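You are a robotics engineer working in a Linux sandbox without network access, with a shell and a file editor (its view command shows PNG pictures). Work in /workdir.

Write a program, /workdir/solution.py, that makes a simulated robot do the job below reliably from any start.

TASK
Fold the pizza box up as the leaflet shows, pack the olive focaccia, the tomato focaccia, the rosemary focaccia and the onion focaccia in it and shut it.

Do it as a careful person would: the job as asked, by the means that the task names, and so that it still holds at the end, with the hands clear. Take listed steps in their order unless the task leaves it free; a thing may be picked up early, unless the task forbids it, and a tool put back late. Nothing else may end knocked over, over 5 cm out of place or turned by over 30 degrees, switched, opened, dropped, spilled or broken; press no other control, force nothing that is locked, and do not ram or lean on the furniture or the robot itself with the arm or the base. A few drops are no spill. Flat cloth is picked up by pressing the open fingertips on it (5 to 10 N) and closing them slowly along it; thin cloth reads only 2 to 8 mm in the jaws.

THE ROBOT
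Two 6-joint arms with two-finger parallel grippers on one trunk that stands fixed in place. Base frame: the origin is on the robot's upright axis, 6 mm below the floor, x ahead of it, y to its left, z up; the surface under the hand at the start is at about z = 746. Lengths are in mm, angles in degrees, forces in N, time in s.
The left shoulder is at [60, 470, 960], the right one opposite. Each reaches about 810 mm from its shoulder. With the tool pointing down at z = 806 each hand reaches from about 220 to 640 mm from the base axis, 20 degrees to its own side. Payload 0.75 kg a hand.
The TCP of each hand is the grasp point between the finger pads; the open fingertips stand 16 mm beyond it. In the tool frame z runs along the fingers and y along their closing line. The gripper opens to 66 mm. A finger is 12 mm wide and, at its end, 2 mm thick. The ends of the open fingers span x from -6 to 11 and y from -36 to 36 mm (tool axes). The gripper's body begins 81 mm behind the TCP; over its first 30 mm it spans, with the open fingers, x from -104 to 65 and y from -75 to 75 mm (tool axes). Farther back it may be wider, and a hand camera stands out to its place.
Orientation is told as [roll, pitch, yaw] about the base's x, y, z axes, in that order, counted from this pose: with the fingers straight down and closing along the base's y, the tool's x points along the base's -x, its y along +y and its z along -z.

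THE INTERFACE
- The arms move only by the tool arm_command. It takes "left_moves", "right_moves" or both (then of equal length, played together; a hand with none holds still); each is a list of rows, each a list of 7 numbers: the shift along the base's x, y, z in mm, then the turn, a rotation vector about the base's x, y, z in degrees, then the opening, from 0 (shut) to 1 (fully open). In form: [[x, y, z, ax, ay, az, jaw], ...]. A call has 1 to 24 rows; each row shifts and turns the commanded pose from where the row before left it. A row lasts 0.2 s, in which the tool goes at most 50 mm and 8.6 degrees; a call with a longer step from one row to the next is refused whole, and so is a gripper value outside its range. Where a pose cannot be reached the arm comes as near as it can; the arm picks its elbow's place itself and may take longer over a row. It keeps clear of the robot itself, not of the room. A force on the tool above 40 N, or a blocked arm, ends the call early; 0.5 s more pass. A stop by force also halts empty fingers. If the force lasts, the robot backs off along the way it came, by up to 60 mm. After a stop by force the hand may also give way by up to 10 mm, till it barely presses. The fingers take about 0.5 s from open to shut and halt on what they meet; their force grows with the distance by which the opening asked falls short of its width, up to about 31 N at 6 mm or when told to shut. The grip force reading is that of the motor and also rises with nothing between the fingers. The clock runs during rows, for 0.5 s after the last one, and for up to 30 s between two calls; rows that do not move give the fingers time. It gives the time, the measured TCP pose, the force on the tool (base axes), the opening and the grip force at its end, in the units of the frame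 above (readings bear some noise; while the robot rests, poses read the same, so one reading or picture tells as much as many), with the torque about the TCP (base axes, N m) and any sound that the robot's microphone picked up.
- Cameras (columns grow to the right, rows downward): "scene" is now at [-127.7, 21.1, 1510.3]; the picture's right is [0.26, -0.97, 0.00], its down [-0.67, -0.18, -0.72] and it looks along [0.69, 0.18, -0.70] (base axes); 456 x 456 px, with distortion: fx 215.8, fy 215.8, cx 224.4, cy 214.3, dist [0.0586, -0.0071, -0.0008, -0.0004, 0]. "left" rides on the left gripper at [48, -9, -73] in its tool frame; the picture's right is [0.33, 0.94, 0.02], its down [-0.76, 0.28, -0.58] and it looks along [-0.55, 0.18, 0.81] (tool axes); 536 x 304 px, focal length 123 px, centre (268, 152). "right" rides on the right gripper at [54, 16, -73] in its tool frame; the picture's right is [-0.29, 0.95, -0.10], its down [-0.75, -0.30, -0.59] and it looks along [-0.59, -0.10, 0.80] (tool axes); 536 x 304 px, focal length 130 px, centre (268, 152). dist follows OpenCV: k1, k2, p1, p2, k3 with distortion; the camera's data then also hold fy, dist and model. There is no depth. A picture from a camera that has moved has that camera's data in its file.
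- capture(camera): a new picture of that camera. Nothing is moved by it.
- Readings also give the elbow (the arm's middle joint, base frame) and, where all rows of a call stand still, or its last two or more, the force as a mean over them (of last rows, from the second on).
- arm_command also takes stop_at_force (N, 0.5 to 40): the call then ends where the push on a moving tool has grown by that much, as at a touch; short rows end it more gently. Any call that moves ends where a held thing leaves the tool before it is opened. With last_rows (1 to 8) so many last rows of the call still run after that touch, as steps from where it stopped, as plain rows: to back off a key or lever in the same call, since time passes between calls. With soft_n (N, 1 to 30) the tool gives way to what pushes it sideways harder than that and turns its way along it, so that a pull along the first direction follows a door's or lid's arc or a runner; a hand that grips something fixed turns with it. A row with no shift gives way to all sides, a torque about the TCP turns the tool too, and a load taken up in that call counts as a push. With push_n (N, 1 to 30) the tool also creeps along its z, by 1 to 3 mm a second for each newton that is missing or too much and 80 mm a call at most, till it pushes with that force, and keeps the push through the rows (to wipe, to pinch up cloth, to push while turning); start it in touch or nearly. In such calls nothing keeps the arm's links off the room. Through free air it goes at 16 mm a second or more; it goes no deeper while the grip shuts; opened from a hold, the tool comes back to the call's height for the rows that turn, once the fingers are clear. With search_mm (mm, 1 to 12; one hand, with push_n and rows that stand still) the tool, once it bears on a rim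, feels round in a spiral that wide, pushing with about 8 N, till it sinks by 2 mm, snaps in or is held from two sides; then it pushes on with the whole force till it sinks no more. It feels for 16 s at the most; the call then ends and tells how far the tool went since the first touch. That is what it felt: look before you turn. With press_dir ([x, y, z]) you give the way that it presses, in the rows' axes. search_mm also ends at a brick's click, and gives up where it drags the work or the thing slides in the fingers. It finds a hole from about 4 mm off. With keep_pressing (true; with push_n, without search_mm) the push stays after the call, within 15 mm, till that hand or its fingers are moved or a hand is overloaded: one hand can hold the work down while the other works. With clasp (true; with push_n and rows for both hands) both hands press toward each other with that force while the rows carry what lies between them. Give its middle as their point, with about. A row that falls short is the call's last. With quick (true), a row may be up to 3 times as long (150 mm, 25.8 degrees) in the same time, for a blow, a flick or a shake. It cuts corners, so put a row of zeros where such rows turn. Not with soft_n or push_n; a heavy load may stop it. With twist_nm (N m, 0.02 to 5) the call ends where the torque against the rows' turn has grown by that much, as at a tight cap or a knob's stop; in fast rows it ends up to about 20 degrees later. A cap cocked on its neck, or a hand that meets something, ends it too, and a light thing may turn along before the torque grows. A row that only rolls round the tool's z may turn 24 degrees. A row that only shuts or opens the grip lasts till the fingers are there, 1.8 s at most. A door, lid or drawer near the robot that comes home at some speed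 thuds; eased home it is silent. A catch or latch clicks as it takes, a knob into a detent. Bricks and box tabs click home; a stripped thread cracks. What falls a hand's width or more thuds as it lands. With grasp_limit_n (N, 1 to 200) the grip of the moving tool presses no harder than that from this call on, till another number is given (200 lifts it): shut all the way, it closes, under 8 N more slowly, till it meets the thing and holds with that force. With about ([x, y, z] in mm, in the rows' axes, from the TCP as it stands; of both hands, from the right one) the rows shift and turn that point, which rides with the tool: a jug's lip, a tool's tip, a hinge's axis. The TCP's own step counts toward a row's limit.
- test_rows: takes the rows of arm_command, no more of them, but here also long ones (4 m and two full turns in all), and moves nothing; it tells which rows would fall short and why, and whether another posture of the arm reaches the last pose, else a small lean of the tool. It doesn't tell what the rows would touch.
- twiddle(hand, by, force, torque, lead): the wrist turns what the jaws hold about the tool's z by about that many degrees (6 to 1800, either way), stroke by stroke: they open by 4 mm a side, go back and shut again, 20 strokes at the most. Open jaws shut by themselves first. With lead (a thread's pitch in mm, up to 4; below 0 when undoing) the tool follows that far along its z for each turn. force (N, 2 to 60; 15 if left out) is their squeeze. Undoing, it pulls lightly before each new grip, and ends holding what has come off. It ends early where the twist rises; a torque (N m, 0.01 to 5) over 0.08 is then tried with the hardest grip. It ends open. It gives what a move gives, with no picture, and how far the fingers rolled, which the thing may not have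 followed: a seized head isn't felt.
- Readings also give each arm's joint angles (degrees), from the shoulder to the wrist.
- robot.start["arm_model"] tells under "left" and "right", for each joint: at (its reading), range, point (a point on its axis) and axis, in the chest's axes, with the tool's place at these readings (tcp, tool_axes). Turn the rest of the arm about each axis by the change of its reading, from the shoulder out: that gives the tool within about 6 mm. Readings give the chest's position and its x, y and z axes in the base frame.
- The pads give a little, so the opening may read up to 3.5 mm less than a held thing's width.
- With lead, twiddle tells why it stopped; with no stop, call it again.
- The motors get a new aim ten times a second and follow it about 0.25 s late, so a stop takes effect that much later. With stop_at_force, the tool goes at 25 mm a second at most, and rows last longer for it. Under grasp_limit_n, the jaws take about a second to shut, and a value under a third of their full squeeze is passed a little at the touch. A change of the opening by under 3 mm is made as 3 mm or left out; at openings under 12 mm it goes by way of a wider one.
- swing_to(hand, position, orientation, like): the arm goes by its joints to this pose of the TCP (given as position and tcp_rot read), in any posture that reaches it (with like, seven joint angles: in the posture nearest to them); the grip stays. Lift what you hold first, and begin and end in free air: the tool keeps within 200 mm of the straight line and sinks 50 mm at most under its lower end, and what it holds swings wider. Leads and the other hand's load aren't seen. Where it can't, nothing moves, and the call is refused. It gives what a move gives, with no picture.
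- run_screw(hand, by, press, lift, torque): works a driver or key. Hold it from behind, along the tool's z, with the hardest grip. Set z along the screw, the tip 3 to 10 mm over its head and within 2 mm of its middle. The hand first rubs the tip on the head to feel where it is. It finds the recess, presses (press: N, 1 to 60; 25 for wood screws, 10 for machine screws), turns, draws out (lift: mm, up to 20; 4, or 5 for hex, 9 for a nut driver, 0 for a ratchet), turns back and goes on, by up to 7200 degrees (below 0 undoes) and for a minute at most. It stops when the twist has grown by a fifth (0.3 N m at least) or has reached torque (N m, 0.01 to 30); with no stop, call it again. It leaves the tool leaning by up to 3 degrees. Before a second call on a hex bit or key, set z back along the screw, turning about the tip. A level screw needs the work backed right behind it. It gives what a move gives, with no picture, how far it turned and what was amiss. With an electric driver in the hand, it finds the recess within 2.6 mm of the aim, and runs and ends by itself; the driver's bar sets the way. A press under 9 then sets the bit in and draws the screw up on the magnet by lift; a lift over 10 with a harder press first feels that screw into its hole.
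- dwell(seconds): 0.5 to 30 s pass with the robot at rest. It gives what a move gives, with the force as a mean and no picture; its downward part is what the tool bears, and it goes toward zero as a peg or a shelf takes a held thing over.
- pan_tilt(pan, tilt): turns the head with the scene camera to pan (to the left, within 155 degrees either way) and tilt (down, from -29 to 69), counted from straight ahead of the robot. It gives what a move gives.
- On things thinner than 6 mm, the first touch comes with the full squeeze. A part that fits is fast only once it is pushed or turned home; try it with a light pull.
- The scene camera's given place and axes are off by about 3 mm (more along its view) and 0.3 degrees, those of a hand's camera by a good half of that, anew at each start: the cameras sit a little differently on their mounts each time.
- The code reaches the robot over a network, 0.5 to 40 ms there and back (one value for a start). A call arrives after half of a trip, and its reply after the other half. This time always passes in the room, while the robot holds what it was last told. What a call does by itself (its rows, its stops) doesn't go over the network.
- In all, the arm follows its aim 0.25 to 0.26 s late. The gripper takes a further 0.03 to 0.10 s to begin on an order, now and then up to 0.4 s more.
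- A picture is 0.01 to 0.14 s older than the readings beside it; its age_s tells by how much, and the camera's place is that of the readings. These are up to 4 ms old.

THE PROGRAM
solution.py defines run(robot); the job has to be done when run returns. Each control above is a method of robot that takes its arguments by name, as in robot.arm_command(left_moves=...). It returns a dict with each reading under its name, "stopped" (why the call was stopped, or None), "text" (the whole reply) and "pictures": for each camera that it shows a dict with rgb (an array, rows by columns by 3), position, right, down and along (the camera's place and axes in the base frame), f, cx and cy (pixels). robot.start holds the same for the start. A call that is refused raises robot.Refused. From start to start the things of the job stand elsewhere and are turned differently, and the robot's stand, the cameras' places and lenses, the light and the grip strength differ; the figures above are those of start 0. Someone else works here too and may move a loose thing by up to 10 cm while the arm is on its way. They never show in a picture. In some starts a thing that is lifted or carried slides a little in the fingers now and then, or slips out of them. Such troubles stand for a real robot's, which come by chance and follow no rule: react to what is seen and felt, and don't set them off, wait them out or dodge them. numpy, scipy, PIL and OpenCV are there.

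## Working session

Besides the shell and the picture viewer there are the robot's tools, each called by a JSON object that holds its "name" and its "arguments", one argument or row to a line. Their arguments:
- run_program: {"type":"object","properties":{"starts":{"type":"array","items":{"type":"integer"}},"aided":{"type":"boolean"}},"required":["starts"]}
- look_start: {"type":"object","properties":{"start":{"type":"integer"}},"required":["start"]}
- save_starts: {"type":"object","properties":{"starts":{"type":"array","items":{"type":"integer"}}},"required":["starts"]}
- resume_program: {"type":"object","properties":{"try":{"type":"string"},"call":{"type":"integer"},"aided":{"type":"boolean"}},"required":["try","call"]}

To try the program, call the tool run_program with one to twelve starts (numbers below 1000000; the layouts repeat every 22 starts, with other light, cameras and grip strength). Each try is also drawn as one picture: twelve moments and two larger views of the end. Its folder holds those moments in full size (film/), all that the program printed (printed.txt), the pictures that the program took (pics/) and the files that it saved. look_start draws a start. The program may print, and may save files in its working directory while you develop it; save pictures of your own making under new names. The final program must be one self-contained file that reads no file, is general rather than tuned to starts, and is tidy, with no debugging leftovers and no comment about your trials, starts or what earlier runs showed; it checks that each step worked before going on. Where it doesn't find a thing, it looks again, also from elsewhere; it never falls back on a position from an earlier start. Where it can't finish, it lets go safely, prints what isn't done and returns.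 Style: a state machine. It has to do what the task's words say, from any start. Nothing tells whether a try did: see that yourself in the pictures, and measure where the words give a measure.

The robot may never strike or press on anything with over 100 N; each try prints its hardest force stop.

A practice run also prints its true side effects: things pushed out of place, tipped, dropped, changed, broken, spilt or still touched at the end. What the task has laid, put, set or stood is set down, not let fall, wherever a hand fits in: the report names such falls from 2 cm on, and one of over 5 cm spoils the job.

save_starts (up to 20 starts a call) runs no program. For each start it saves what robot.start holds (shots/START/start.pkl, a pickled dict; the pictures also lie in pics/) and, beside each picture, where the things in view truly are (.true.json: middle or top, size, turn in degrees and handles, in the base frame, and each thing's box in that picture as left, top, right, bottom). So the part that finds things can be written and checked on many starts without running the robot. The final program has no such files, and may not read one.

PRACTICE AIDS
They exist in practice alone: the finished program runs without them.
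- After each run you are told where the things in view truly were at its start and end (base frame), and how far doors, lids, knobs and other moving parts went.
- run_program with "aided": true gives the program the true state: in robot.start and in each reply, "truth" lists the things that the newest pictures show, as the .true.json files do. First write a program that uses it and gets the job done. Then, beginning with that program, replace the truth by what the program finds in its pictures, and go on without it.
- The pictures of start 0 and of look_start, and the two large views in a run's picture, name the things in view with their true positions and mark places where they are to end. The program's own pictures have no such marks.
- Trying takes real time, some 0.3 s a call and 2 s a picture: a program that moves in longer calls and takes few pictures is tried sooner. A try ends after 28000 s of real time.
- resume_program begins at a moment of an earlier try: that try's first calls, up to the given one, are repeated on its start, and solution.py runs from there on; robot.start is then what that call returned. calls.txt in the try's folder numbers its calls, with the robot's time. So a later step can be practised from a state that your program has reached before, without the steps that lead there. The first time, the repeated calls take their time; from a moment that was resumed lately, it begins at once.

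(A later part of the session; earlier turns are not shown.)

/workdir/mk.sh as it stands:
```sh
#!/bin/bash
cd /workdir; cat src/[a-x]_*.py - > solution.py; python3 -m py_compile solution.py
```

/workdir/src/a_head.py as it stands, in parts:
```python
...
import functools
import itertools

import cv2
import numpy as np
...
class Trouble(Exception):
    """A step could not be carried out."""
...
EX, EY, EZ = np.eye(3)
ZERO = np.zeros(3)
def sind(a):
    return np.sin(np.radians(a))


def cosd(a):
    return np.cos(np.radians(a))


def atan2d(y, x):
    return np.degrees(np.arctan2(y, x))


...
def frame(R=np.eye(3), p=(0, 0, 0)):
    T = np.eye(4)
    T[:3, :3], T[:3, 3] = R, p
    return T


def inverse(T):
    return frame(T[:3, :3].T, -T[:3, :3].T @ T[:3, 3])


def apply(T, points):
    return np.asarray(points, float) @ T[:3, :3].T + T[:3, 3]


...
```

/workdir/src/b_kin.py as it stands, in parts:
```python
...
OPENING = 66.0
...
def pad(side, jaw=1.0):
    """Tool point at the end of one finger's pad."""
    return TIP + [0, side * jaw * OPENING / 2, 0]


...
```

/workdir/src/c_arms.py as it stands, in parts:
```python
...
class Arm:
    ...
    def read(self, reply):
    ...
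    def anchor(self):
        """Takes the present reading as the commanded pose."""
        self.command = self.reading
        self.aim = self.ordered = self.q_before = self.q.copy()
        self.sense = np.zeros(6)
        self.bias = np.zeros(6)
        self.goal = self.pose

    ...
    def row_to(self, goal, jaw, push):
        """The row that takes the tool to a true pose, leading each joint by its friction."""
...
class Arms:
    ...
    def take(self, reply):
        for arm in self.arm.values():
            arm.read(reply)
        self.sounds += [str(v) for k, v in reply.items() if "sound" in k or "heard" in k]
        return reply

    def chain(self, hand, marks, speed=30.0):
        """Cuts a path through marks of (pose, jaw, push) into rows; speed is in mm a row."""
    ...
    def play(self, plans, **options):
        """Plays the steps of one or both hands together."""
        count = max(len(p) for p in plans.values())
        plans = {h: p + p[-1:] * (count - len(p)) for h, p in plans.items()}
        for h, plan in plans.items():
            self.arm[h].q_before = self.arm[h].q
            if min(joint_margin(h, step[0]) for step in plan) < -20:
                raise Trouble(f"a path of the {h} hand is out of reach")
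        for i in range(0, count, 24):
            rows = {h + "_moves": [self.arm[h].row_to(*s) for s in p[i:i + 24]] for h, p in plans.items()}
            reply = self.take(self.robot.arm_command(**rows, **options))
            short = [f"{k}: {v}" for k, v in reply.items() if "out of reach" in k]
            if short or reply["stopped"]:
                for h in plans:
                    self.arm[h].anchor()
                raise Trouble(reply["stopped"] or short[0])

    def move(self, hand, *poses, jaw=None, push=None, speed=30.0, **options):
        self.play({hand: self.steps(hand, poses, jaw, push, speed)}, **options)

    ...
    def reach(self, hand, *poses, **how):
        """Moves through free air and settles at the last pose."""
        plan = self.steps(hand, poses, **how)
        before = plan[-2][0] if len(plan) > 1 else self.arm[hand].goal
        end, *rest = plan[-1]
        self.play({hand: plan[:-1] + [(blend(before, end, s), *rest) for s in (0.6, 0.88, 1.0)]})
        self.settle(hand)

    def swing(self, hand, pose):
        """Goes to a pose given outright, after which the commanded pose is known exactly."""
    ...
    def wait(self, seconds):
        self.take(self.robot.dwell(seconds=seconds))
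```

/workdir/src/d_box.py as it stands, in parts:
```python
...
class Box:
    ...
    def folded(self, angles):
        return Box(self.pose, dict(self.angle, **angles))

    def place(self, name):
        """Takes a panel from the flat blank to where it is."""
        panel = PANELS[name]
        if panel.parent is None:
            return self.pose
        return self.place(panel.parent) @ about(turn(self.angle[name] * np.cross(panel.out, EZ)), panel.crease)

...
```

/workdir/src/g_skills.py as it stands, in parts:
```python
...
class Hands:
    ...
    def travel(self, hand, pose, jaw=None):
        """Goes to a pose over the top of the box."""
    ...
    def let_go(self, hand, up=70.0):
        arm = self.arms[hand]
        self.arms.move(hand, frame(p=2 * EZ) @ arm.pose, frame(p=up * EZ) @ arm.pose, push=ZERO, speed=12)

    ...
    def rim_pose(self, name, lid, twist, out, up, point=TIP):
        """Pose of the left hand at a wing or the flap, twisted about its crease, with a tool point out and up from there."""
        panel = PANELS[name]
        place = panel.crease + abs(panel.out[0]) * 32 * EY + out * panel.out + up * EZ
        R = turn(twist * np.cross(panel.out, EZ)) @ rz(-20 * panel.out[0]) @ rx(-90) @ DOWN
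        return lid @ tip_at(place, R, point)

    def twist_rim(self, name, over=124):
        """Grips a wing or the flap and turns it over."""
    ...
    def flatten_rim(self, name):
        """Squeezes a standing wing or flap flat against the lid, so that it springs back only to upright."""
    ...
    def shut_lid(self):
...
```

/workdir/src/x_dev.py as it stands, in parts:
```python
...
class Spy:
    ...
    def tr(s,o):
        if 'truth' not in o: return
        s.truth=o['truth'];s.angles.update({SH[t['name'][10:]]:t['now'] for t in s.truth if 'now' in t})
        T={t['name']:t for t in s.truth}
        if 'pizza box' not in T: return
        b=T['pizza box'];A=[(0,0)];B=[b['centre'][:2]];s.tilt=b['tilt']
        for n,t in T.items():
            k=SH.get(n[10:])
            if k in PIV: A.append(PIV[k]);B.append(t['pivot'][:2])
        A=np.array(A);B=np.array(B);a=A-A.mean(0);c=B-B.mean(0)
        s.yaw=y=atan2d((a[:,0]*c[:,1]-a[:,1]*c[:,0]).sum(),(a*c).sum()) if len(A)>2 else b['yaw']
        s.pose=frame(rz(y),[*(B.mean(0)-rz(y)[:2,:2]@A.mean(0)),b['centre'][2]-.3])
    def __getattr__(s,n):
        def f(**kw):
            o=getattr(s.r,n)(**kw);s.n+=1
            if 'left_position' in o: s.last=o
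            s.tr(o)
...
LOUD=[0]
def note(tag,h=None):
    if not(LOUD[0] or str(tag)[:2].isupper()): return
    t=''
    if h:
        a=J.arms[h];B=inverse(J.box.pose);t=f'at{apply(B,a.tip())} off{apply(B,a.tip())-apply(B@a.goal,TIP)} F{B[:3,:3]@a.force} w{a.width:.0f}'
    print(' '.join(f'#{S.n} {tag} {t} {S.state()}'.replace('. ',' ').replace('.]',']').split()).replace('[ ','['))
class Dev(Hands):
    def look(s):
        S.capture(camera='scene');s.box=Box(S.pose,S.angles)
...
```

```bash
cd /workdir && cat src/g_skills.py
```

```text
# ---------------------------------------------------------------- handling card

OTHER = {"left": "right", "right": "left"}
CREASE_MOMENT = 1.72
BODY_FRONT, BODY_TOP = 178.0, 852.0


def stretch(hand, T):
    """Distance of the wrist from the shoulder."""
    return np.linalg.norm(T[:3, 3] - HAND * T[:3, 2] - shoulder(hand))


def unease(hand, T, jaw=1.0):
    """How awkward a pose is for an arm: 0 when it is comfortable and clear of the robot's body."""
    x, _, z, r = hull(hand, T, jaw).T
    body = np.maximum(x - r - BODY_FRONT, z - r - BODY_TOP).min()
    return max(0, stretch(hand, T) - 530) / 4 + 1.5 * max(0, 12 - joint_margin(hand, T)) + 2 * max(0, 18 - body)


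def attitudes(hand, place):
    """Ways for a tool to point down at a place, each with a small cost for being unusual."""
    out = atan2d(*(place - shoulder(hand))[1::-1])
    leans = [(0, 0)] + list(itertools.product((12, 24, 35), (-70, -35, 0, 35, 70)))
    return [(attitude(out + yaw, lean, out + toward), lean / 8 + abs(yaw) / 60 + abs(toward) / 30)
            for yaw in range(-120, 121, 30) for lean, toward in leans]


def easy_attitude(hand, place, poses_with, avoid=()):
    """The most comfortable attitude for work with the shut fingertips; poses_with gives that work's poses."""

    def cost(option):
        return option[1] + max(unease(hand, T, 0) + max(0, 35 - gap(hull(hand, T, 0), avoid)) for T in poses_with(option[0]))

    return min(attitudes(hand, place), key=cost)[0]


def legs(stroke, stops):
    """Cuts a stroke at the stops into legs for Arms.follow."""
    return [[stroke(t) for t in ((a + b) / 2, b)] for a, b in zip(stops, stops[1:])]


class Hands:
    """Ways of holding the box and of folding its panels."""

    def land(self, hand, pose, jaw, clear=60.0):
        """Comes down on a surface expected at pose; returns the force reading from before the touch."""
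        arms, arm = self.arms, self.arms[hand]
        self.travel(hand, frame(p=clear * EZ) @ pose, jaw)
        arms.reach(hand, frame(p=16 * EZ) @ pose, speed=18)
        idle, lag = arm.force, arm.tip()[2] - apply(arm.goal, TIP)[2]
        for drop in (19, 5, 5, 5):
            arms.nudge(hand, -drop * EZ, speed=4)
            if arm.tip()[2] - apply(arm.goal, TIP)[2] - max(lag, 0) > 3:
                return idle
        raise Trouble(f"the {hand} hand found nothing under it")

    def travel(self, hand, pose, jaw=None):
        """Goes to a pose over the top of the box."""
        arm = self.arms[hand]
        way = [forward(hand, q) for q in np.linspace(joints_for(hand, arm.goal), joints_for(hand, pose), 9)]
        things = self.box.balls()
        for lift in range(0, 300, 20):
            low = min(arm.goal[2, 3], pose[2, 3]) + lift
            path = [frame(p=max(0, low - T[2, 3]) * EZ) @ T for T in way]
            if min(gap(hull(hand, T), things) for T in path[1:-1]) > 14:
                break
        self.arms.move(hand, *path, pose, jaw=jaw, push=ZERO)

    def pressing_pose(self, hand, spots, avoid):
        """The most comfortable way to put the shut fingertips on one of the spots, clear of the balls."""
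        walls = self.box.balls()
        walls = walls[walls[:, 2] > self.box.pose[2, 3] + [*spots[0], 0][2] + 12]

        def options():
            for rank, spot in enumerate(spots):
                place = apply(self.box.pose, [*spot, CARD / 2][:3])
                for R, cost in attitudes(hand, place):
                    T = tip_at(place, R)
                    balls = hull(hand, T, 0)
                    crowding = max(0, 35 - gap(balls, avoid)) + 2 * max(0, 14 - gap(balls, walls))
                    yield unease(hand, T, 0) + crowding + cost + 3 * rank, T

        return min(options(), key=lambda option: option[0])[1]

    def hold(self, hand, spots, force, work=()):
        """Presses the box on the table, clear of the poses that the other hand will work in."""
        arms, arm = self.arms, self.arms[hand]
        avoid = np.vstack([hull(OTHER[hand], T) for T in (*work, arms[OTHER[hand]].goal)])
        idle = self.land(hand, self.pressing_pose(hand, spots, avoid), 0, 70)
        arms.move(hand, frame(p=-EZ) @ arm.pose, push=-force * EZ)
        arms.bear(hand, -force * EZ, idle)

    def let_go(self, hand, up=70.0):
        arm = self.arms[hand]
        self.arms.move(hand, frame(p=2 * EZ) @ arm.pose, frame(p=up * EZ) @ arm.pose, push=ZERO, speed=12)

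    def park(self, hand):
        self.travel(hand, frame(attitude(-25 * SIDE[hand]), [330, 370 * SIDE[hand], self.box.pose[2, 3] + 200]))

    def drag(self, target, spots):
        """Slides the box over the table with a fingertip of each hand on it."""
        arms, start = self.arms, self.box.pose
        for hand, spot in spots.items():
            places = [apply(T, [*spot, CARD / 2]) for T in (start, target)]
            R = easy_attitude(hand, places[0], lambda R: [tip_at(p, R) for p in places])
            self.land(hand, tip_at(places[0], R), 0, 70)
            arms.move(hand, frame(p=-EZ) @ arms[hand].pose, push=-6 * EZ)
        far = max(np.linalg.norm(apply(target, [*spot, 0]) - apply(start, [*spot, 0])) for spot in spots.values())
        plans = {}
        for hand in spots:
            goal = arms[hand].goal
            spot = apply(inverse(start) @ goal, TIP)
            plans[hand] = [(tip_at(apply(blend(start, target, s), spot), goal[:3, :3]), 0.0, arms[hand].push)
                           for s in np.linspace(0, 1, int(far / 9) + 4)]
        arms.play(plans)
        for _ in range(2):
            short = {h: (apply(arms[h].goal, TIP) - arms[h].tip()) * [1, 1, 0] for h in spots}
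            if max(np.linalg.norm(v) for v in short.values()) > 4:
                arms.play({h: arms.steps(h, [], push=arms[h].push + arms[h].stiffness() @ v) for h, v in short.items()})
        arms.play({h: arms.steps(h, [frame(p=up * EZ) @ arms[h].pose for up in (2, 70)], push=ZERO, speed=12) for h in spots})

    def prying_pose(self, hand, name, lean=8.0):
        """Maps a point of the box to the pose with one pad on it, facing the panel's edge; also gives that pad."""
        out = PANELS[name].out
        yaw = 90 if out[0] else 0
        R = attitude(yaw, lean, atan2d(-out[1], -out[0]))
        point = pad(np.sign(R[:, 1] @ out))
        return (lambda p: self.box.pose @ tip_at(p, R, point)), point

    def pry(self, hand, name, length, along, moment, top=50):
        """Presses a pad against the edge of a flat panel and takes it up by friction, so that it stays off the table.

        Returns the crease as it was felt, and the angle reached."""
        arms, arm, holder = self.arms, self.arms[hand], self.arms[OTHER[hand]]
        pose_at, point = self.prying_pose(hand, name)
        out, crease = PANELS[name].out, PANELS[name].crease + along
        squeeze, held = max(6.0, 3 * moment / length), holder.push

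        def felt():
            return apply(inverse(self.box.pose), arm.tip(point))

        def go(place, push, speed=3):
            counter = self.box.way(-0.7 * (push @ out) * out)
            arms.play({hand: arms.steps(hand, [pose_at(place)], push=self.box.way(push), speed=speed),
                       holder.hand: arms.steps(holder.hand, [], push=held + counter)})

        self.land(hand, pose_at(crease + (length + 10) * out - CARD / 2 * EZ), 1)
        crease[2] = felt()[2]
        go(crease + (length - 2) * out - EZ, -3 * out - EZ, 2)
        crease[:2] = (felt() - length * out)[:2]
        anchor = holder.tip()
        go(crease + length * out - EZ, -squeeze * out)
        lead, radius, reached = 1.5, length, 0.0
        for angle in np.array([0.15, 0.4, 0.7, 1]) * top:
            ray, across = out * cosd(angle) + EZ * sind(angle), EZ * cosd(angle) - out * sind(angle)
            go(crease + radius * ray + lead * across, moment / length * min(1, angle / 16) * across - squeeze * ray, length / 16)
            off = felt() - crease
            note(f'pry {angle:.0f} {off@ray-length:.0f},{off@across:.0f}',hand)
            if np.hypot(off @ out, off[2]) < length - 14 or -self.box.way(ray) @ arm.force > -0.3 * squeeze:
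                break
            reached = atan2d(off[2], off @ out)
            lead, radius = np.clip(lead - 0.6 * off @ across, -3, 8), min(radius, off @ ray + 3)
        go(crease + (length + 12) * out + (off[2] + 8) * EZ, ZERO, 7)
        return crease + CARD / 2 * EZ + (holder.tip() - anchor) @ self.box.way(out) * out, reached

    def side_stroke(self, name, crease, angle):
        """Pose, jaw and load of the pad that pushes a side over."""
        pose_at, _ = self.prying_pose("left", name)
        out = PANELS[name].out
        ray, across = out * cosd(angle) + EZ * sind(angle), EZ * cosd(angle) - out * sind(angle)
        if angle < 82:
            height = np.clip(48.3 * sind(angle) - 14, 2, 34)
            place = 48.3 * ray - (48.3 * sind(angle) - height) * (EZ + 0.14 * out)
            load = 6 * across - np.clip((65 - angle) / 6, 0, 6) * ray
        else:
            place, load = 35 * ray, 7.5 * across
        return pose_at(crease + place - CARD / 2 * across + 25 * EY), 1.0, self.box.way(load)

    def fold_side(self, end, over=152):
        name, s = end + " side", ENDS[end]
        work = [self.side_stroke(name, PANELS[name].crease, a)[0] for a in (46, 90, over)]
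        self.hold("right", [(-45 * s, -30), (-25 * s, -45), (0, -60)], 27, work)
        crease, reached = self.pry("left", name, 48.3, 5 * EY, 156 * CREASE_MOMENT)
        note(f'reached {reached:.0f}','right')
        if reached > 28:
            angles = [0.6 * reached - 8, 50, 70, 90, 112, 134, over, over]
            self.arms.move("left", frame(p=self.box.way(12 * s * EX)) @ self.side_stroke(name, crease, angles[0])[0], speed=8)
            for _ in self.arms.follow("left", [[self.side_stroke(name, crease, t) for t in (a, (a + b) / 2, b)]
                                               for a, b in zip(angles, angles[1:])]):
                note(_,'left')
            self.arms.wait(3);note('OVER','left')
            back = [self.side_stroke(name, crease, t)[0] for t in (over, 120, 100, 82, 66)]
            self.arms.move("left", *back, frame(p=45 * EZ) @ back[-1], push=ZERO, speed=7)
        self.let_go("right")

    def ear_stroke(self, hand, name, avoid=()):
        """Maps an ear's angle to the pose with the shut fingers against its outer face."""
        panel, s = PANELS[name], ENDS[name.split()[0]]

        def pose_at(R, angle, off=0.0, up=0.0):
            T = self.box.folded({name: angle}).place(name)
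            flank = FINGERS @ R.T
            flank = flank[flank[:, 2] < 24] @ T[:3, :3]
            radius = np.clip(42 - np.average(flank @ panel.out, weights=np.exp(flank[:, 2] / 2)), 30, 56)
            place = panel.crease + radius * panel.out - 4 * s * EX - (CARD / 2 + flank[:, 2].max() + off) * EZ
            return tip_at(apply(T, place) + up * EZ, R)

        best = easy_attitude(hand, apply(self.box.pose, panel.crease),
                             lambda R: [pose_at(R, 0, 14), pose_at(R, 90), pose_at(R, 155)], avoid)
        return functools.partial(pose_at, best)

    def fold_ear(self, hand, name, over=152):
        pose_at, start = self.ear_stroke(hand, name, hull(OTHER[hand], self.arms[OTHER[hand]].goal, 0)), self.box.angle[name]
        self.travel(hand, pose_at(start, 14, 45), 0)
        self.arms.reach(hand, pose_at(start, 14), speed=15)
        self.arms.move(hand, *map(pose_at, np.linspace(start, over, 12)), speed=7)
        self.arms.settle(hand, tries=1)
        self.arms.wait(3)
        self.look();note('ear',hand)
        self.arms.move(hand, *map(pose_at, np.linspace(over, 75, 6)), pose_at(75, 0, 45), speed=10)

    def tipping_stroke(self, s, angle):
        """Pose, jaw and load of a grip on a side that swings the base up about the front crease."""
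        swing = about(rx(angle), PANELS["front"].crease)
        pose = tip_at(apply(swing, [104 * s, 55, 24]), rx(0.45 * angle - 15) @ attitude(90, 6, 90 + 90 * s))
        return self.box.pose @ pose, 0.0, self.box.way(min(4, angle / 4) * swing[:3, 2])

    def crease_front(self, top=72):
        arms = self.arms
        s = min(ENDS.values(), key=lambda s: sum(unease("left", self.tipping_stroke(s, a)[0]) for a in (0, top)))
        self.hold("right", [(0, -99)], 19, [self.tipping_stroke(s, a)[0] for a in (0, top)])
        grip = self.tipping_stroke(s, 0)[0]
        self.travel("left", frame(p=50 * EZ) @ grip, 1)
        arms.reach("left", grip, speed=15)
        arms.move("left", jaw=0, grasp_limit_n=18)
        note('grip','left')
        angles = np.linspace(0, top, 4)
        for _ in arms.follow("left", [[self.tipping_stroke(s, t) for t in ((a + b) / 2, b)] for a, b in zip(angles, angles[1:])], 8, 4):
            note(_,'left')
        arms.wait(2);self.look();note('top','right')
        arms.move("right", arms["right"].pose, push=-6 * EZ)
        arms.move("left", *[self.tipping_stroke(s, a)[0] for a in np.linspace(top, 0.6 * top - 6, 4)], push=ZERO, speed=10)
        self.let_go("right", 30)
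        arms.nudge("right", self.box.way([0, -60, 110]))
        arms.move("left", *[self.tipping_stroke(s, a)[0] for a in np.linspace(0.6 * top - 6, 0, 4)], speed=10)
        arms.move("left", jaw=1, grasp_limit_n=200)
        self.let_go("left")

    def hooking_stroke(self, slope):
        """Pose, jaw and load of a grip, down to the front wall's top crease, on the inner wall standing at slope."""
        root = apply(about(rx(-22), PANELS["front"].crease), PANELS["top"].crease)
        return self.box.pose @ tip_at(root, rx(90 - slope) @ ry(-8) @ DOWN), 0.0, -5 * EZ

    def hook_inner(self, hand="left", top=145):
        arms, grip = self.arms, self.hooking_stroke(88)[0]
        astride = frame(p=self.box.way(-17 * EY)) @ grip
        self.travel(hand, frame(p=65 * EZ) @ astride, 1)
        arms.reach(hand, astride, speed=15)
        arms.move(hand, grip, jaw=0, push=-5 * EZ, speed=3)
        self.look();note('pinched',hand)
        for _ in arms.follow(hand, legs(self.hooking_stroke, np.linspace(88, top, 3)), 8, 4):
            note(_,hand)
        arms.wait(3);S.capture(camera='right');note('hook',hand)
        arms.move(hand, *[self.hooking_stroke(slope)[0] for slope in (115, 88)], push=ZERO, speed=10)
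        arms.move(hand, jaw=1)
        self.let_go(hand)

    def rolling_stroke(self, front, slope=0.0, tilt=48.0, x=-10.0, lean=12.0):
        """Pose, jaw and load of the hand whose outer finger raises the front wall and whose inner one rolls it over."""
        ray, across = EZ * sind(front) - EY * cosd(front), EY * sind(front) + EZ * cosd(front)
        outer = (PANELS["front"].crease + x * EX + np.interp(slope, [180, 235], [38, 24]) * ray
                 - (CARD / 2 + 14 * max(0, sind(90 - tilt - front))) * across)
        width, load = OPENING, 5 * across
        if slope:
            box = Box(np.eye(4), {"front": front, "top": min(88, slope - front - 8), "inner": max(8, slope - front - 88)})
            span = apply(box.place("inner"), [x, -167, -CARD / 2]) - outer
            tilt, width, load = max(0, atan2d(span[2], span[1])), np.linalg.norm(span), np.interp(slope, [150, 185], [5, 0]) * EY - np.interp(slope, [150, 195], [0, 12]) * EZ
        jaw = width / OPENING
        return self.box.pose @ tip_at(outer, rx(tilt) @ ry(-lean) @ DOWN, pad(-1, jaw)), jaw, self.box.way(load)

    def roll_inner(self, hand="right", upright=85):
        arms, start = self.arms, self.box.angle["front"]
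        self.hold(OTHER[hand], [(0, 35), (-30, 40), (0, 50)], 18, [self.rolling_stroke(upright, s)[0] for s in (0, 235)])
        self.look()
        before = frame(p=self.box.way([0, -18, 2])) @ self.rolling_stroke(start)[0]
        self.travel(hand, before @ frame(p=-60 * EZ), 1)
        arms.reach(hand, before, speed=15)
        for _ in arms.follow(hand, legs(self.rolling_stroke, np.linspace(start, upright, 4)), most=6):
            S.capture(camera='left');note(_,hand)
        for _ in arms.follow(hand, legs(functools.partial(self.rolling_stroke, upright), [140, 150, 168, 186, 210, 235]), most=6):
            S.capture(camera='left');note(_,hand)
        arms.move(hand, self.front_grip(22), jaw=0, push=3 * EZ, speed=3)
        for rock in (6, -6, 6, -6, 6, -6):
            arms.move(hand, self.front_grip(arms[hand].width, rock))
            if arms[hand].width < 10.5:
                break
        arms.move(hand, self.front_grip(), push=-4 * EZ)
        self.let_go(OTHER[hand])
        arms.move(hand, jaw=0.5, push=ZERO)

    def front_grip(self, width=10.0, rock=0.0):
        """Pose of the right hand with the rolled front wall between its fingers."""
        return self.box.pose @ tip_at([-10, -83 + width / 2, 15], rx(rock) @ ry(-12) @ DOWN)

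    def hold_front(self):
        grip = self.front_grip()
        self.travel("right", grip @ frame(p=-55 * EZ), 0.6)
        self.arms.reach("right", grip, speed=15)
        self.arms.move("right", jaw=0)
        self.arms.move("right", push=-8 * EZ)

    def lid_frame(self, slope):
        """Takes the flat lid to where it is with the back wall and lid together at a slope."""
        return self.box.pose @ about(rx(slope), PANELS["back"].crease)

    def raising_pose(self, slope):
        """Pose of the left hand with its lower finger behind the end of the lid."""
        place = apply(self.lid_frame(slope), [0, 298, -CARD / 2 - 24 * max(0, sind(45 - slope))])
        return tip_at(place, self.box.pose[:3, :3] @ rx(np.clip(slope, 45, 75) - 90) @ DOWN, pad(1))

    def raise_back(self):
        arms, grip = self.arms, self.arms["right"].goal
        nod = about(turn(self.box.way(13 * EX)), apply(self.box.pose, PANELS["front"].crease))
        self.travel("left", frame(p=self.box.way(45 * EY)) @ self.raising_pose(8) @ frame(p=-45 * EZ), 1)
        arms.move("right", nod @ grip, push=-3 * EZ, speed=3)
        self.look();note('nod','right')
        arms.reach("left", self.raising_pose(8), speed=15)
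        arms.move("right", grip, push=-8 * EZ, speed=3)
        arms.move("left", *map(self.raising_pose, np.linspace(8, 103, 12)), speed=18)
        arms.wait(2);self.look();note('up','left')
        arms.move("left", *map(self.raising_pose, np.linspace(103, 40, 8)), self.raising_pose(40) @ frame(p=-50 * EZ), speed=18)

    def rim_pose(self, name, lid, twist, out, up, point=TIP):
        """Pose of the left hand at a wing or the flap, twisted about its crease, with a tool point out and up from there."""
        panel = PANELS[name]
        place = panel.crease + abs(panel.out[0]) * 32 * EY + out * panel.out + up * EZ
        R = turn(twist * np.cross(panel.out, EZ)) @ rz(-20 * panel.out[0]) @ rx(-90) @ DOWN
        return lid @ tip_at(place, R, point)

    def twist_rim(self, name, over=124):
        """Grips a wing or the flap and turns it over."""
        arms, start, lid = self.arms, self.box.angle[name], self.box.place("lid")
        radius, dip = (10, self.box.angle["back"] - 16) if name == "flap" else (25, 0)

        def grip(angle):
            lowered = self.box.folded({"back": self.box.angle["back"] - dip * np.interp(angle, [70, over], [0, 1])})
            return self.rim_pose(name, lowered.place("lid"), angle, radius * cosd(angle), radius * sind(angle))

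        self.travel("left", grip(start) @ frame(p=-70 * EZ), 1)
        arms.reach("left", grip(start), speed=20)
        arms.move("left", jaw=0);note('pinch','left')
        arms.move("left", *map(grip, np.linspace(start, over, 9)), speed=10)
        arms.wait(3);note('twisted','left')
        arms.move("left", *map(grip, np.linspace(over, 72, 4)), speed=10)
        arms.move("left", jaw=0.3)
        arms.move("left", grip(72) @ frame(p=-70 * EZ))

    def flatten_rim(self, name):
        """Squeezes a standing wing or flap flat against the lid, so that it springs back only to upright."""
        arms, lid = self.arms, self.box.place("lid")

        def squeeze(angle, jaw=None, away=0.0):
            out, up = 28 + 40 * cosd(angle), 3 + 40 * sind(angle)
            twist = max(0, atan2d(out, up) - 10)
            width = out * sind(twist) + up * cosd(twist)
            pose = self.rim_pose(name, lid, -twist, away * cosd(twist) - 28, -away * sind(twist) - 3,
                                 pad(1, width / OPENING) + (8 * EY if jaw else 0))
            return pose, jaw or width / OPENING, ZERO

        start = self.box.angle[name]
        beside = squeeze(start, 1, 45)[0]
        self.travel("left", beside @ frame(p=(0 if name == "flap" else -70) * EZ), 1)
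        arms.reach("left", beside, squeeze(start, 1)[0], speed=15);note('astride','left')
        arms.play({"left": arms.chain("left", [squeeze(a) for a in np.linspace(start, 160, 7)], 4)})
        arms.move("left", jaw=0)
        arms.wait(3);note('flat','left')
        arms.move("left", squeeze(95, 1)[0], jaw=1, speed=8)
        arms.move("left", squeeze(95, 1, 55)[0], squeeze(95, 1, 55)[0] @ frame(p=-40 * EZ))

    def closing_stroke(self, slope):
        """Pose, jaw and load of the left fingertips that lead the lid shut."""
        box = self.box.folded({"back": min(slope, 90), "lid": max(0, slope - 90)})
        lean = np.interp(slope, [40, 90, 150], [62, 45, 30])
        place = [10, np.interp(slope, [40, 95, 125, 180], [262, 205, 195, 200]), -CARD / 2 - np.interp(slope, [40, 70, 150], [8, 2, 1])]
        T = box.place("lid")
        return (tip_at(apply(T, place), self.box.pose[:3, :3] @ rx(-lean) @ DOWN), 0.0,
                np.interp(slope, [40, 105], [0, 5]) * T[:3, 2])

    def shut_lid(self):
        arms, start = self.arms, self.box.angle["back"] + self.box.angle["lid"]

        def fence(y, z):
            return self.box.pose @ tip_at([0, y, z], attitude(-90, 40, 90))

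        self.travel("right", fence(-105, 80), 1)
        arms.reach("right", fence(-100, 36), fence(-88, 34), speed=10)
        under = self.closing_stroke(start - 5)[0]
        self.travel("left", under @ frame(p=-55 * EZ), 0)
        arms.reach("left", under, speed=15)
        for _ in arms.follow("left", legs(self.closing_stroke, [start - 5, 60, 90, 110, 130, 145, 161]), 10, 4):
            S.capture(camera='right');note(_,'left')
        arms.move("right", fence(-92, 36), fence(-92, 62), fence(-72, 62), speed=5);note('tuck','right')
        arms.play({"left": arms.chain("left", [self.closing_stroke(170)], 3)});note('in','left');S.capture(camera='right')
        arms.move("right", fence(-110, 70), speed=10)
        arms.play({"left": arms.chain("left", [self.closing_stroke(181)], 3)});note('down','left')
        arms.move("left", push=self.box.way([0, -4, -16]));note('pressed','left');S.capture(camera='right')
        self.let_go("left")
```

```bash
cd /workdir && cat /tmp/t.py; echo ------; tail -40 runs/044_start20/solution.py | sed -n '/def trial/,$p'; echo -----; cat off.py show.sh mont.py lg.py; ls runs | tail -5; sed -n '/def trial/,$p' solution.py
```

```text
def trial():
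    release('left');release('right',70);sync();J.look();LOUD[0]=1
    J.park('left');J.hold_front();note('HOLD','right')
    for e in ENDS:
        J.look();J.fold_ear('left',e+' back ear',168);J.look();note('CALL')
        if J.box.angle[e+' back ear']<60: return
    J.raise_back();J.look();note('CALL')
    if J.box.angle['back']<30: return
    for e in ENDS:
        J.fold_wing(e);J.look();note('CALL')
------
def trial():
    sync();J.look()
    for e,p in zip(ENDS,((362,150,3),(418,105,0))):
        put(*p);J.park('left');J.fold_side(e);J.look();note('CALL')
        if J.box.angle[e+' side']<60: return
    J.park('right')
    work=[J.ear_stroke('right',e+' front ear')(a) for a in(0,60,155) for e in ENDS]
    J.hold('left',[(0,35),(-30,40),(0,50)],19,work)
    for e in ENDS:
        J.look();J.fold_ear('right',e+' front ear');J.look();note('CALL')
        if J.box.angle[e+' front ear']<60: return
    J.let_go('left');J.look();put(395,165,-5);J.park('left')
    J.crease_front();J.park('right');J.look();note('CALL')
    if J.box.angle['front']<33: return
    J.hook_inner();J.look();note('CALL')
    if J.box.angle['inner']<33: return
    put(368,85,0,(0,200),(0,-20))
    J.roll_inner();J.look();note('CALL','right')
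-----
import glob,numpy as np
exec(''.join(open(f).read() for f in sorted(glob.glob('/workdir/src/[a-w]_*.py')) if 'old' not in f))
np.set_printoptions(precision=0,suppress=True,linewidth=220)
#!/bin/bash
cat $(ls -d /workdir/runs/* | tail -1)/printed.txt | sed 's/, 7[345][0-9].0\]/]/; s/\.0\b//g; s/  */ /g' | sed -n "${1:-1,200}p"
import sys,pickle,glob,numpy as np,cv2
from PIL import Image
d=sorted(glob.glob('/workdir/runs/*'))[-1] if len(sys.argv)<2 or sys.argv[1]=='-' else glob.glob(f'/workdir/runs/{sys.argv[1]}*')[0]
L=pickle.load(open(d+'/log.pkl','rb'));ims=[]
for i,l in enumerate(L):
    if l[0]=='capture':
        c=l[1]['camera'];im=l[2]['pictures'][c]['rgb']
        if c=='scene':
            from cam import proj
            u,v=proj(l[2]['pictures'][c],[380,50,790])[0].astype(int);im=cv2.resize(im[v-51:v+51,max(0,u-90):u+90],(536,304),interpolation=cv2.INTER_CUBIC)
        else: im=im[::-1,::-1]
        im=(255*(im/255.)**.8).astype('uint8').copy();cv2.putText(im,f'#{i+1} {c}',(4,296),0,.55,(255,255,0),2);ims.append(im)
if len(sys.argv)>2: ims=eval('[ims[i] for i in np.r_[%s] if i<len(ims)]'%sys.argv[2])
print(d,len(ims));ims+=[ims[0]*0]*(-len(ims)%3)
Image.fromarray(np.vstack([np.hstack(ims[i:i+3]) for i in range(0,len(ims),3)])).save('/workdir/pics/m.png')
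import sys,pickle,glob,numpy as np
np.set_printoptions(precision=0,suppress=True,linewidth=220)
exec(open('src/a_head.py').read()+open('src/b_kin.py').read())
d=sorted(glob.glob('/workdir/runs/*'))[-1] if sys.argv[1]=='-' else glob.glob(f'/workdir/runs/{sys.argv[1]}*')[0]
L=pickle.load(open(d+'/log.pkl','rb'));said={}
short=lambda k:''.join(w[0] for w in k.split()) if ' ' in k else k
for i in range(int(sys.argv[2])-1,min(len(L),int(sys.argv[3]))):
    n,kw,o,last,pose,ang=L[i][:6];t=f'{i+1} {n[:3]}'
    for h in SIDE:
        if h+'_moves' in kw or kw.get('hand')==h:
            T=frame(Rotation.from_euler('xyz',last[h+'_tcp_rot'],degrees=True).as_matrix()@DOWN,last[h+'_position'])
            t+=f" {h[0].upper()}{len(kw.get(h+'_moves',[]))} {apply((inverse(pose) if pose is not None else np.eye(4))@T,TIP)}r{np.array(last[h+'_tcp_rot'])}F{np.array(last[h+'_force'])}w{last[h+'_grip_width']:.0f}"
        else: t+=f" {h[0]}F{np.array(last[h+'_force'])}"
    ch={k:v for k,v in ang.items() if abs(v-said.get(k,0))>=1};said.update(ch)
    t+=(f' {pose[:3,3]} ' if pose is not None else '')+' '.join(f'{short(k)}={v:.0f}' for k,v in ch.items())
    print(' '.join(t.replace('. ',' ').replace('.]',']').split()).replace('[ ','['))
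049_start20
050_start20
051_start20
052_start20
053_start20
def trial():
    A['right'].jaw=0;A.swing('left',A['left'].reading);J.look();LOUD[0]=1
    for e,t in zip(ENDS,(30,6)):
        J.fold_wing(e,130,t);J.look();note('CALL')
```

View /workdir/start0/pics/000_scene.png

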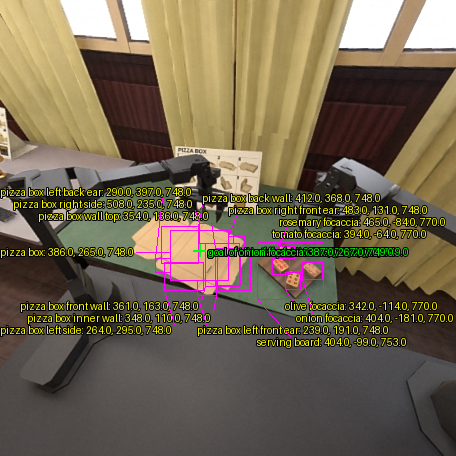

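```bash
cd /workdir && sed -i 's/rz(-20 \* panel.out\[0\]) @ rx(-90)/rz(min(4, -20 * panel.out[0])) @ rx(-90)/' src/g_skills.py && ./mk.sh <<'E'

def trial():
    A['right'].jaw=0;A.swing('left',A['left'].reading);J.look();LOUD[0]=1
    for n in ('far wing','near wing','flap'):
        J.twist_rim(n);J.look();note('CALL')
        J.flatten_rim(n);J.look();note('CALL')
E
```

```text
(no output)
```

{"name": "resume_program", "arguments": {
  "try": "052_start20",
  "call": 301,
  "aided": true
}}

```text
start 20: the program ran to its end; ended at 610 s after 59 calls; force stops 1, the hardest at 47 N; side effects: focaccia box front is still touched; focaccia box inner is still touched; picture: runs/054_start20/film.png
truly, at the start (base frame, mm): pizza box middle [388.0, 48.0, 737.0], turned -1.0 degrees; olive focaccia middle [294.0, -323.0, 758.0], turned -96.0 degrees; pizza box inside top [388.0, 49.0, 738.0], turned -1.0 degrees; tomato focaccia middle [346.0, -236.0, 758.0], turned -102.0 degrees; rosemary focaccia middle [368.0, -342.0, 758.0], turned 90.0 degrees; onion focaccia middle [452.0, -270.0, 758.0], turned -172.0 degrees; pizza box front wall middle [386.0, -58.0, 737.0], turned to -0.0 degrees (shut 90.0, open 0.0); pizza box wall top middle [385.0, -86.0, 737.0], turned to -0.0 degrees (shut 90.0, open 0.0); pizza box left side middle [262.0, 50.0, 737.0], turned to 0.0 degrees (shut 90.0, open 0.0); pizza box left front ear middle [260.0, -57.0, 737.0], turned to -0.0 degrees (shut 90.0, open 0.0); pizza box inner wall middle [385.0, -112.0, 737.0], turned to -0.0 degrees (shut 90.0, open 0.0); pizza box back wall middle [390.0, 153.0, 737.0], turned to -0.0 degrees (shut 90.0, open 0.0); pizza box right side middle [513.0, 45.0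, 737.0], turned to 0.0 degrees (shut 90.0, open 0.0); pizza box right front ear middle [511.0, -62.0, 737.0], turned to -0.0 degrees (shut 90.0, open 0.0); serving board middle [365.0, -292.0, 742.0], turned -119.0 degrees; pizza box left back ear middle [264.0, 155.0, 737.0], turned to 0.0 degrees (shut 90.0, open 0.0)
truly, at the end (base frame, mm): pizza box middle [383.0, 92.0, 737.0], turned 2.0 degrees; olive focaccia middle [294.0, -323.0, 758.0], turned -96.0 degrees; pizza box inside top [383.0, 93.0, 738.0], turned 2.0 degrees; tomato focaccia middle [346.0, -236.0, 758.0], turned -102.0 degrees; rosemary focaccia middle [368.0, -342.0, 758.0], turned 90.0 degrees; onion focaccia middle [452.0, -270.0, 758.0], turned -172.0 degrees; pizza box inner wall middle [386.0, 17.0, 762.0], turned to 95.3 degrees (shut 90.0, open 0.0); pizza box front wall middle [386.0, 10.0, 761.0], turned to 89.9 degrees (shut 90.0, open 0.0); pizza box wall top middle [386.0, 13.0, 785.0], turned to 85.3 degrees (shut 90.0, open 0.0); pizza box lid flap middle [373.0, 338.0, 865.0], turned to 69.1 degrees (shut 90.0, open 0.0); pizza box left side middle [281.0, 87.0, 761.0], turned to 89.0 degrees (shut 90.0, open 0.0); pizza box lid middle [375.0, 278.0, 804.0], turned to -0.3 degrees (shut 90.0, open 0.0); pizza box right side middle [484.0, 96.0, 761.0], turned to 89.0 degrees (shut 90.0, open 0.0); pizza box right lid wing middle [479.0, 275.0, 820.0], turned to 69.8 degrees (shut 90.0, open 0.0); pizza box left back ear middle [305.0, 167.0, 761.0], turned to 89.0 degrees (shut 90.0, open 0.0); pizza box left lid wing middle [272.0, 267.0, 820.0], turned to 69.7 degrees (shut 90.0, open 0.0)
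truly, parts that move: pizza box front wall turns from 90 (shut) to 0 (open) degrees: -0 at the start, -0 to 90.4 on the way, 89.9 at the end; pizza box wall top turns from 90 (shut) to 0 (open) degrees: -0 at the start, -0 to 85.3 on the way, 85.3 at the end; pizza box left side turns from 90 (shut) to 0 (open) degrees: 0 at the start, 0 to 89 on the way, 89 at the end; pizza box left front ear turns from 90 (shut) to 0 (open) degrees: -0 at the start, -0 to -0 on the way, -0 at the end; pizza box inner wall turns from 90 (shut) to 0 (open) degrees: -0 at the start, -0 to 96.4 on the way, 95.3 at the end; pizza box back wall turns from 90 (shut) to 0 (open) degrees: -0 at the start, -0 to 47.7 on the way, 17.9 at the end; pizza box right side turns from 90 (shut) to 0 (open) degrees: 0 at the start, 0 to 89 on the way, 89 at the end; pizza box right front ear turns from 90 (shut) to 0 (open) degrees: -0 at the start, -0 to -0 on the way, -0 at the end
#8 pinch at[122 202 100] off[0 -0 0] F[-1 0 -0] w2 [382 91]y3 back=39 fbe=88 fs=89 flap=1 front=90 inner=96 lid=-2 nbe=89 ns=89 top=84
#11 twisted at[82 189 115] off[-1 0 -0] F[4 -2 -2] w2 [382 92]y3 back=41 fw=123
#15 CALL [382 92]y3 back=40 fw=70
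#19 astride at[90 187 119] off[-1 1 -0] F[-0 1 -2] w66 [382 92]y2
#22 flat at[71 201 106] off[2 1 4] F[0 2 5] w36 [381 92]y3 fw=120 lid=6
#25 CALL [381 92]y3 fw=70 lid=-0
#28 pinch at[-120 200 99] off[2 -2 -0] F[-1 1 1] w2 [381 92]y3 back=41
#31 twisted at[-89 191 110] off[-6 2 -6] F[-4 4 -1] w2 [381 91]y4 back=48 flap=-14 lid=-15 nw=119
#35 CALL [382 92]y3 back=39 flap=-4 inner=95 lid=-2 nw=67 top=85
#40 astride at[-91 190 115] off[0 -1 -1] F[-2 1 2] w66 [382 92]y3 back=41 lid=-1
#43 flat at[-68 202 99] off[1 -1 0] F[-0 1 4] w36 [383 91]y2 back=31 flap=-1 lid=5 nw=119
#46 CALL [383 92]y3 back=39 lid=-0 nw=70
#50 pinch at[0 245 134] off[0 -1 2] F[2 1 -1] w2 [383 92]y2 flap=-2
#52 twisted at[-0 270 62] off[-0 3 1] F[-2 5 3] w2 [383 92]y2 back=18 flap=122
#56 CALL [383 92]y2 flap=69
   !! 58 stopped in row 15 (left hand) the force on the tool passed its limit at 47 N (the readings are from after the stop); the commanded pose is now the measured one
#59 TROUBLE stopped in row 15 (left hand): the force on the tool passed its limit at 47 N (the reading [383 92]y2
```

```bash
cd /workdir && python3 - <<'E'
import re
s=open('src/g_skills.py').read()
a=s.index('    def flatten_rim');b=s.index('    def closing_stroke')
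s=s[:a]+'''    def flatten_rim(self, name):
        """Squeezes a standing wing or flap flat against the lid, so that it springs back only to upright."""
        arms, flap = self.arms, name == "flap"
        resting = self.box.place("lid")
        raised = self.box.folded({"back": 72}).place("lid") if flap else resting

        def jaws(lid, twist, jaw=1.0, away=0.0):
            away += 0 if flap else 10
            return self.rim_pose(name, lid, -twist, away * cosd(twist) - 44, -away * sind(twist) - 3, pad(1, jaw))

        def squeeze(angle):
            out, up = 44 + 40 * cosd(angle), 3 + 40 * sind(angle)
            width = np.sqrt(out ** 2 + up ** 2 - 100)
            return jaws(raised, atan2d(out, up) - atan2d(10, width), width / OPENING), width / OPENING, ZERO

        astride = jaws(resting, 0 if flap else 15) @ frame(p=6 * EY)
        beside = astride if flap else jaws(resting, 15, away=45) @ frame(p=6 * EY)
        self.travel("left", beside @ frame(p=-80 * EZ), 1)
        arms.reach("left", beside, astride, jaws(raised, 39), speed=15);self.look();note('astride','left')
        arms.play({"left": arms.chain("left", [squeeze(a) for a in np.linspace(85, 155, 7)], 4)});note('rolled','left')
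        arms.move("left", jaw=0)
        arms.wait(3);self.look();note('flat','left')
        arms.move("left", jaws(raised, 10), jaw=1, speed=8)
        arms.move("left", astride, beside, beside @ frame(p=-80 * EZ), speed=20)

'''+s[b:]
open('src/g_skills.py','w').write(s)
s=open('src/x_dev.py').read()
s=s.replace("""b['centre'][2]-.3])
""","""b['centre'][2]-.3])
        if 'pizza box lid' in T and 'pizza box back wall' not in T:
            p=apply(inverse(s.pose),T['pizza box lid']['pivot']);s.angles['back']=atan2d(p[2],p[1]-81.5)
            p=apply(inverse(s.pose),T['pizza box lid']['centre']);l=s.angles['lid'];s.angles['back']=atan2d(p[2],p[1]-81.5)-atan2d(76.4*sind(l),48.2+76.4*cosd(l))
""")
open('src/x_dev.py','w').write(s)
E
./mk.sh <<'E'

def trial():
    A['right'].jaw=0;A.swing('left',A['left'].reading);J.look();LOUD[0]=1
    for n in ('far wing','near wing','flap'):
        J.twist_rim(n);J.look();note('CALL')
        J.flatten_rim(n);J.look();note('CALL')
E
```

```text
(no output)
```

{"name": "resume_program", "arguments": {
  "try": "052_start20",
  "call": 301,
  "aided": true
}}

```text
start 20: the program ran to its end; ended at 616 s after 66 calls; force stops 0; side effects: focaccia box front is still touched; focaccia box inner is still touched; focaccia box lid is still touched; focaccia box flap is still touched; picture: runs/055_start20/film.png
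truly, at the start (base frame, mm): pizza box middle [388.0, 48.0, 737.0], turned -1.0 degrees; olive focaccia middle [294.0, -323.0, 758.0], turned -96.0 degrees; pizza box inside top [388.0, 49.0, 738.0], turned -1.0 degrees; tomato focaccia middle [346.0, -236.0, 758.0], turned -102.0 degrees; rosemary focaccia middle [368.0, -342.0, 758.0], turned 90.0 degrees; onion focaccia middle [452.0, -270.0, 758.0], turned -172.0 degrees; pizza box front wall middle [386.0, -58.0, 737.0], turned to -0.0 degrees (shut 90.0, open 0.0); pizza box wall top middle [385.0, -86.0, 737.0], turned to -0.0 degrees (shut 90.0, open 0.0); pizza box left side middle [262.0, 50.0, 737.0], turned to 0.0 degrees (shut 90.0, open 0.0); pizza box left front ear middle [260.0, -57.0, 737.0], turned to -0.0 degrees (shut 90.0, open 0.0); pizza box inner wall middle [385.0, -112.0, 737.0], turned to -0.0 degrees (shut 90.0, open 0.0); pizza box back wall middle [390.0, 153.0, 737.0], turned to -0.0 degrees (shut 90.0, open 0.0); pizza box right side middle [513.0, 45.0, 737.0], turned to 0.0 degrees (shut 90.0, open 0.0); pizza box right front ear middle [511.0, -62.0, 737.0], turned to -0.0 degrees (shut 90.0, open 0.0); serving board middle [365.0, -292.0, 742.0], turned -119.0 degrees; pizza box left back ear middle [264.0, 155.0, 737.0], turned to 0.0 degrees (shut 90.0, open 0.0)
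truly, at the end (base frame, mm): pizza box middle [380.0, 93.0, 742.0], turned 4.0 degrees; olive focaccia middle [294.0, -323.0, 758.0], turned -96.0 degrees; pizza box inside top [380.0, 95.0, 744.0], turned 4.0 degrees; tomato focaccia middle [346.0, -236.0, 758.0], turned -102.0 degrees; rosemary focaccia middle [368.0, -342.0, 758.0], turned 90.0 degrees; onion focaccia middle [452.0, -270.0, 758.0], turned -172.0 degrees; pizza box inner wall middle [385.0, 17.0, 762.0], turned to 94.8 degrees (shut 90.0, open 0.0); pizza box front wall middle [385.0, 11.0, 761.0], turned to 90.4 degrees (shut 90.0, open 0.0); pizza box lid flap middle [372.0, 224.0, 924.0], turned to 149.8 degrees (shut 90.0, open 0.0); pizza box wall top middle [385.0, 13.0, 785.0], turned to 85.8 degrees (shut 90.0, open 0.0); pizza box lid middle [372.0, 216.0, 865.0], turned to 3.3 degrees (shut 90.0, open 0.0); pizza box right lid wing middle [467.0, 205.0, 873.0], turned to 98.9 degrees (shut 90.0, open 0.0); pizza box left lid wing middle [273.0, 193.0, 873.0], turned to 80.1 degrees (shut 90.0, open 0.0); pizza box left side middle [278.0, 86.0, 766.0], turned to 89.0 degrees (shut 90.0, open 0.0); pizza box back wall middle [374.0, 183.0, 770.0], turned to 65.1 degrees (shut 90.0, open 0.0); pizza box right side middle [482.0, 98.0, 766.0], turned to 89.0 degrees (shut 90.0, open 0.0)
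truly, parts that move: pizza box front wall turns from 90 (shut) to 0 (open) degrees: -0 at the start, -0 to 90.4 on the way, 90.4 at the end; pizza box wall top turns from 90 (shut) to 0 (open) degrees: -0 at the start, -0 to 85.8 on the way, 85.8 at the end; pizza box left side turns from 90 (shut) to 0 (open) degrees: 0 at the start, 0 to 89 on the way, 89 at the end; pizza box left front ear turns from 90 (shut) to 0 (open) degrees: -0 at the start, -0 to -0 on the way, -0 at the end; pizza box inner wall turns from 90 (shut) to 0 (open) degrees: -0 at the start, -0 to 96.4 on the way, 94.8 at the end; pizza box back wall turns from 90 (shut) to 0 (open) degrees: -0 at the start, -0 to 69.9 on the way, 65.1 at the end; pizza box right side turns from 90 (shut) to 0 (open) degrees: 0 at the start, 0 to 89 on the way, 89 at the end; pizza box right front ear turns from 90 (shut) to 0 (open) degrees: -0 at the start, -0 to -0 on the way, -0 at the end
#7 pinch at[121 202 98] off[-1 -0 -1] F[4 0 -1] w2 [382 91]y3 back=42 fbe=88 fs=89 flap=1 front=90 inner=96 nbe=89 ns=89 top=84
#10 twisted at[82 190 113] off[-1 1 -2] F[3 -1 -1] w2 [382 92]y3 back=40 fw=123
#14 CALL [381 92]y3 back=40 fw=70
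#18 astride at[82 192 112] off[1 -0 0] F[-4 -1 0] w66 [381 92]y3 back=41
#19 rolled at[59 198 104] off[-3 -1 -0] F[2 0 -2] w19 [383 92]y2 fw=153
#22 flat at[49 199 104] off[-3 -1 -1] F[2 -0 -2] w7 [384 92]y1 back=43 fw=172
#25 CALL [384 92]y1 back=40 fw=99
#30 pinch at[-123 204 96] off[-1 1 -3] F[1 -1 0] w2 [384 92]y1
#33 twisted at[-87 192 110] off[-4 2 -5] F[-5 4 -0] w2 [385 91]y2 back=45 flap=-15 lid=-11 nw=120
#37 CALL [386 91]y1 back=39 flap=-4 lid=-2 nw=68
#42 astride at[-83 195 109] off[-1 -0 1] F[-3 -1 1] w66 [386 91]y1 back=38 flap=0 lid=-0 nw=62
#43 rolled at[-59 203 98] off[3 3 -3] F[-0 1 -1] w20 [383 92]y3 tilt1 back=40 lid=-6 nw=147
#46 flat at[-45 203 98] off[3 2 -2] F[-1 1 0] w3 [380 93]y3 tilt1 back=42 lid=-4 nw=80
#49 CALL [380 93]y3 back=40 lid=-1
#53 pinch at[0 246 131] off[0 -1 -1] F[1 0 -1] w2 [380 93]y3 flap=-1
#55 twisted at[1 271 62] off[1 3 3] F[-3 6 3] w2 [381 93]y3 back=18 flap=122
#59 CALL [380 93]y3 back=33 flap=69 lid=-0
#64 astride at[1 115 176] off[1 0 0] F[3 -1 -1] w66 [380 93]y3 back=70 lid=4 top=85
   !! 65 stopped in row 17 (left hand) the held thing left the tool; the commanded pose is now the measured one
#66 TROUBLE stopped in row 17 (left hand): the held thing left the tool; the commanded pose is now the [380 93]y4 tilt4 back=65 flap=150 inner=95
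```

```bash
cd /workdir && python3 - <<'E'
s=open('src/c_arms.py').read()
a=s.index('        for i in range(0, count, 24):');b=s.index('    def move(')
s=s[:a]+'''        done = 0
        while done < count:
            rows = {h + "_moves": [self.arm[h].row_to(*s) for s in p[done:done + 24]] for h, p in plans.items()}
            reply = self.take(self.robot.arm_command(**rows, **options))
            why = reply["stopped"] or "".join(f"{k}: {v}" for k, v in reply.items() if "out of reach" in k)
            slip = re.search(r"row (\\d+).*left the tool", why)
            if why:
                for h in plans:
                    self.arm[h].anchor()
                if not slip:
                    raise Trouble(why)
            done = min(done + int(slip[1]), count - 1) if slip else done + 24

'''+s[b:]
open('src/c_arms.py','w').write(s)
s=open('src/a_head.py').read()
s=s.replace('import itertools\n','import itertools\nimport re\n')
open('src/a_head.py','w').write(s)
s=open('src/g_skills.py').read()
s=s.replace("away += 0 if flap else 10","away += 0 if flap else 16")
open('src/g_skills.py','w').write(s)
E
./mk.sh <<'E'

def trial():
    A['right'].jaw=0;A.swing('left',A['left'].reading);J.look();LOUD[0]=1
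    for n in ('far wing','near wing','flap'):
        J.twist_rim(n);J.look();note('CALL')
        J.flatten_rim(n);J.look();note('CALL')
    A.move('right',jaw=.5,push=ZERO);J.let_go('right');J.look();note('CALL')
    J.shut_lid();J.look();note('CALL')
E
```

```text
(no output)
```

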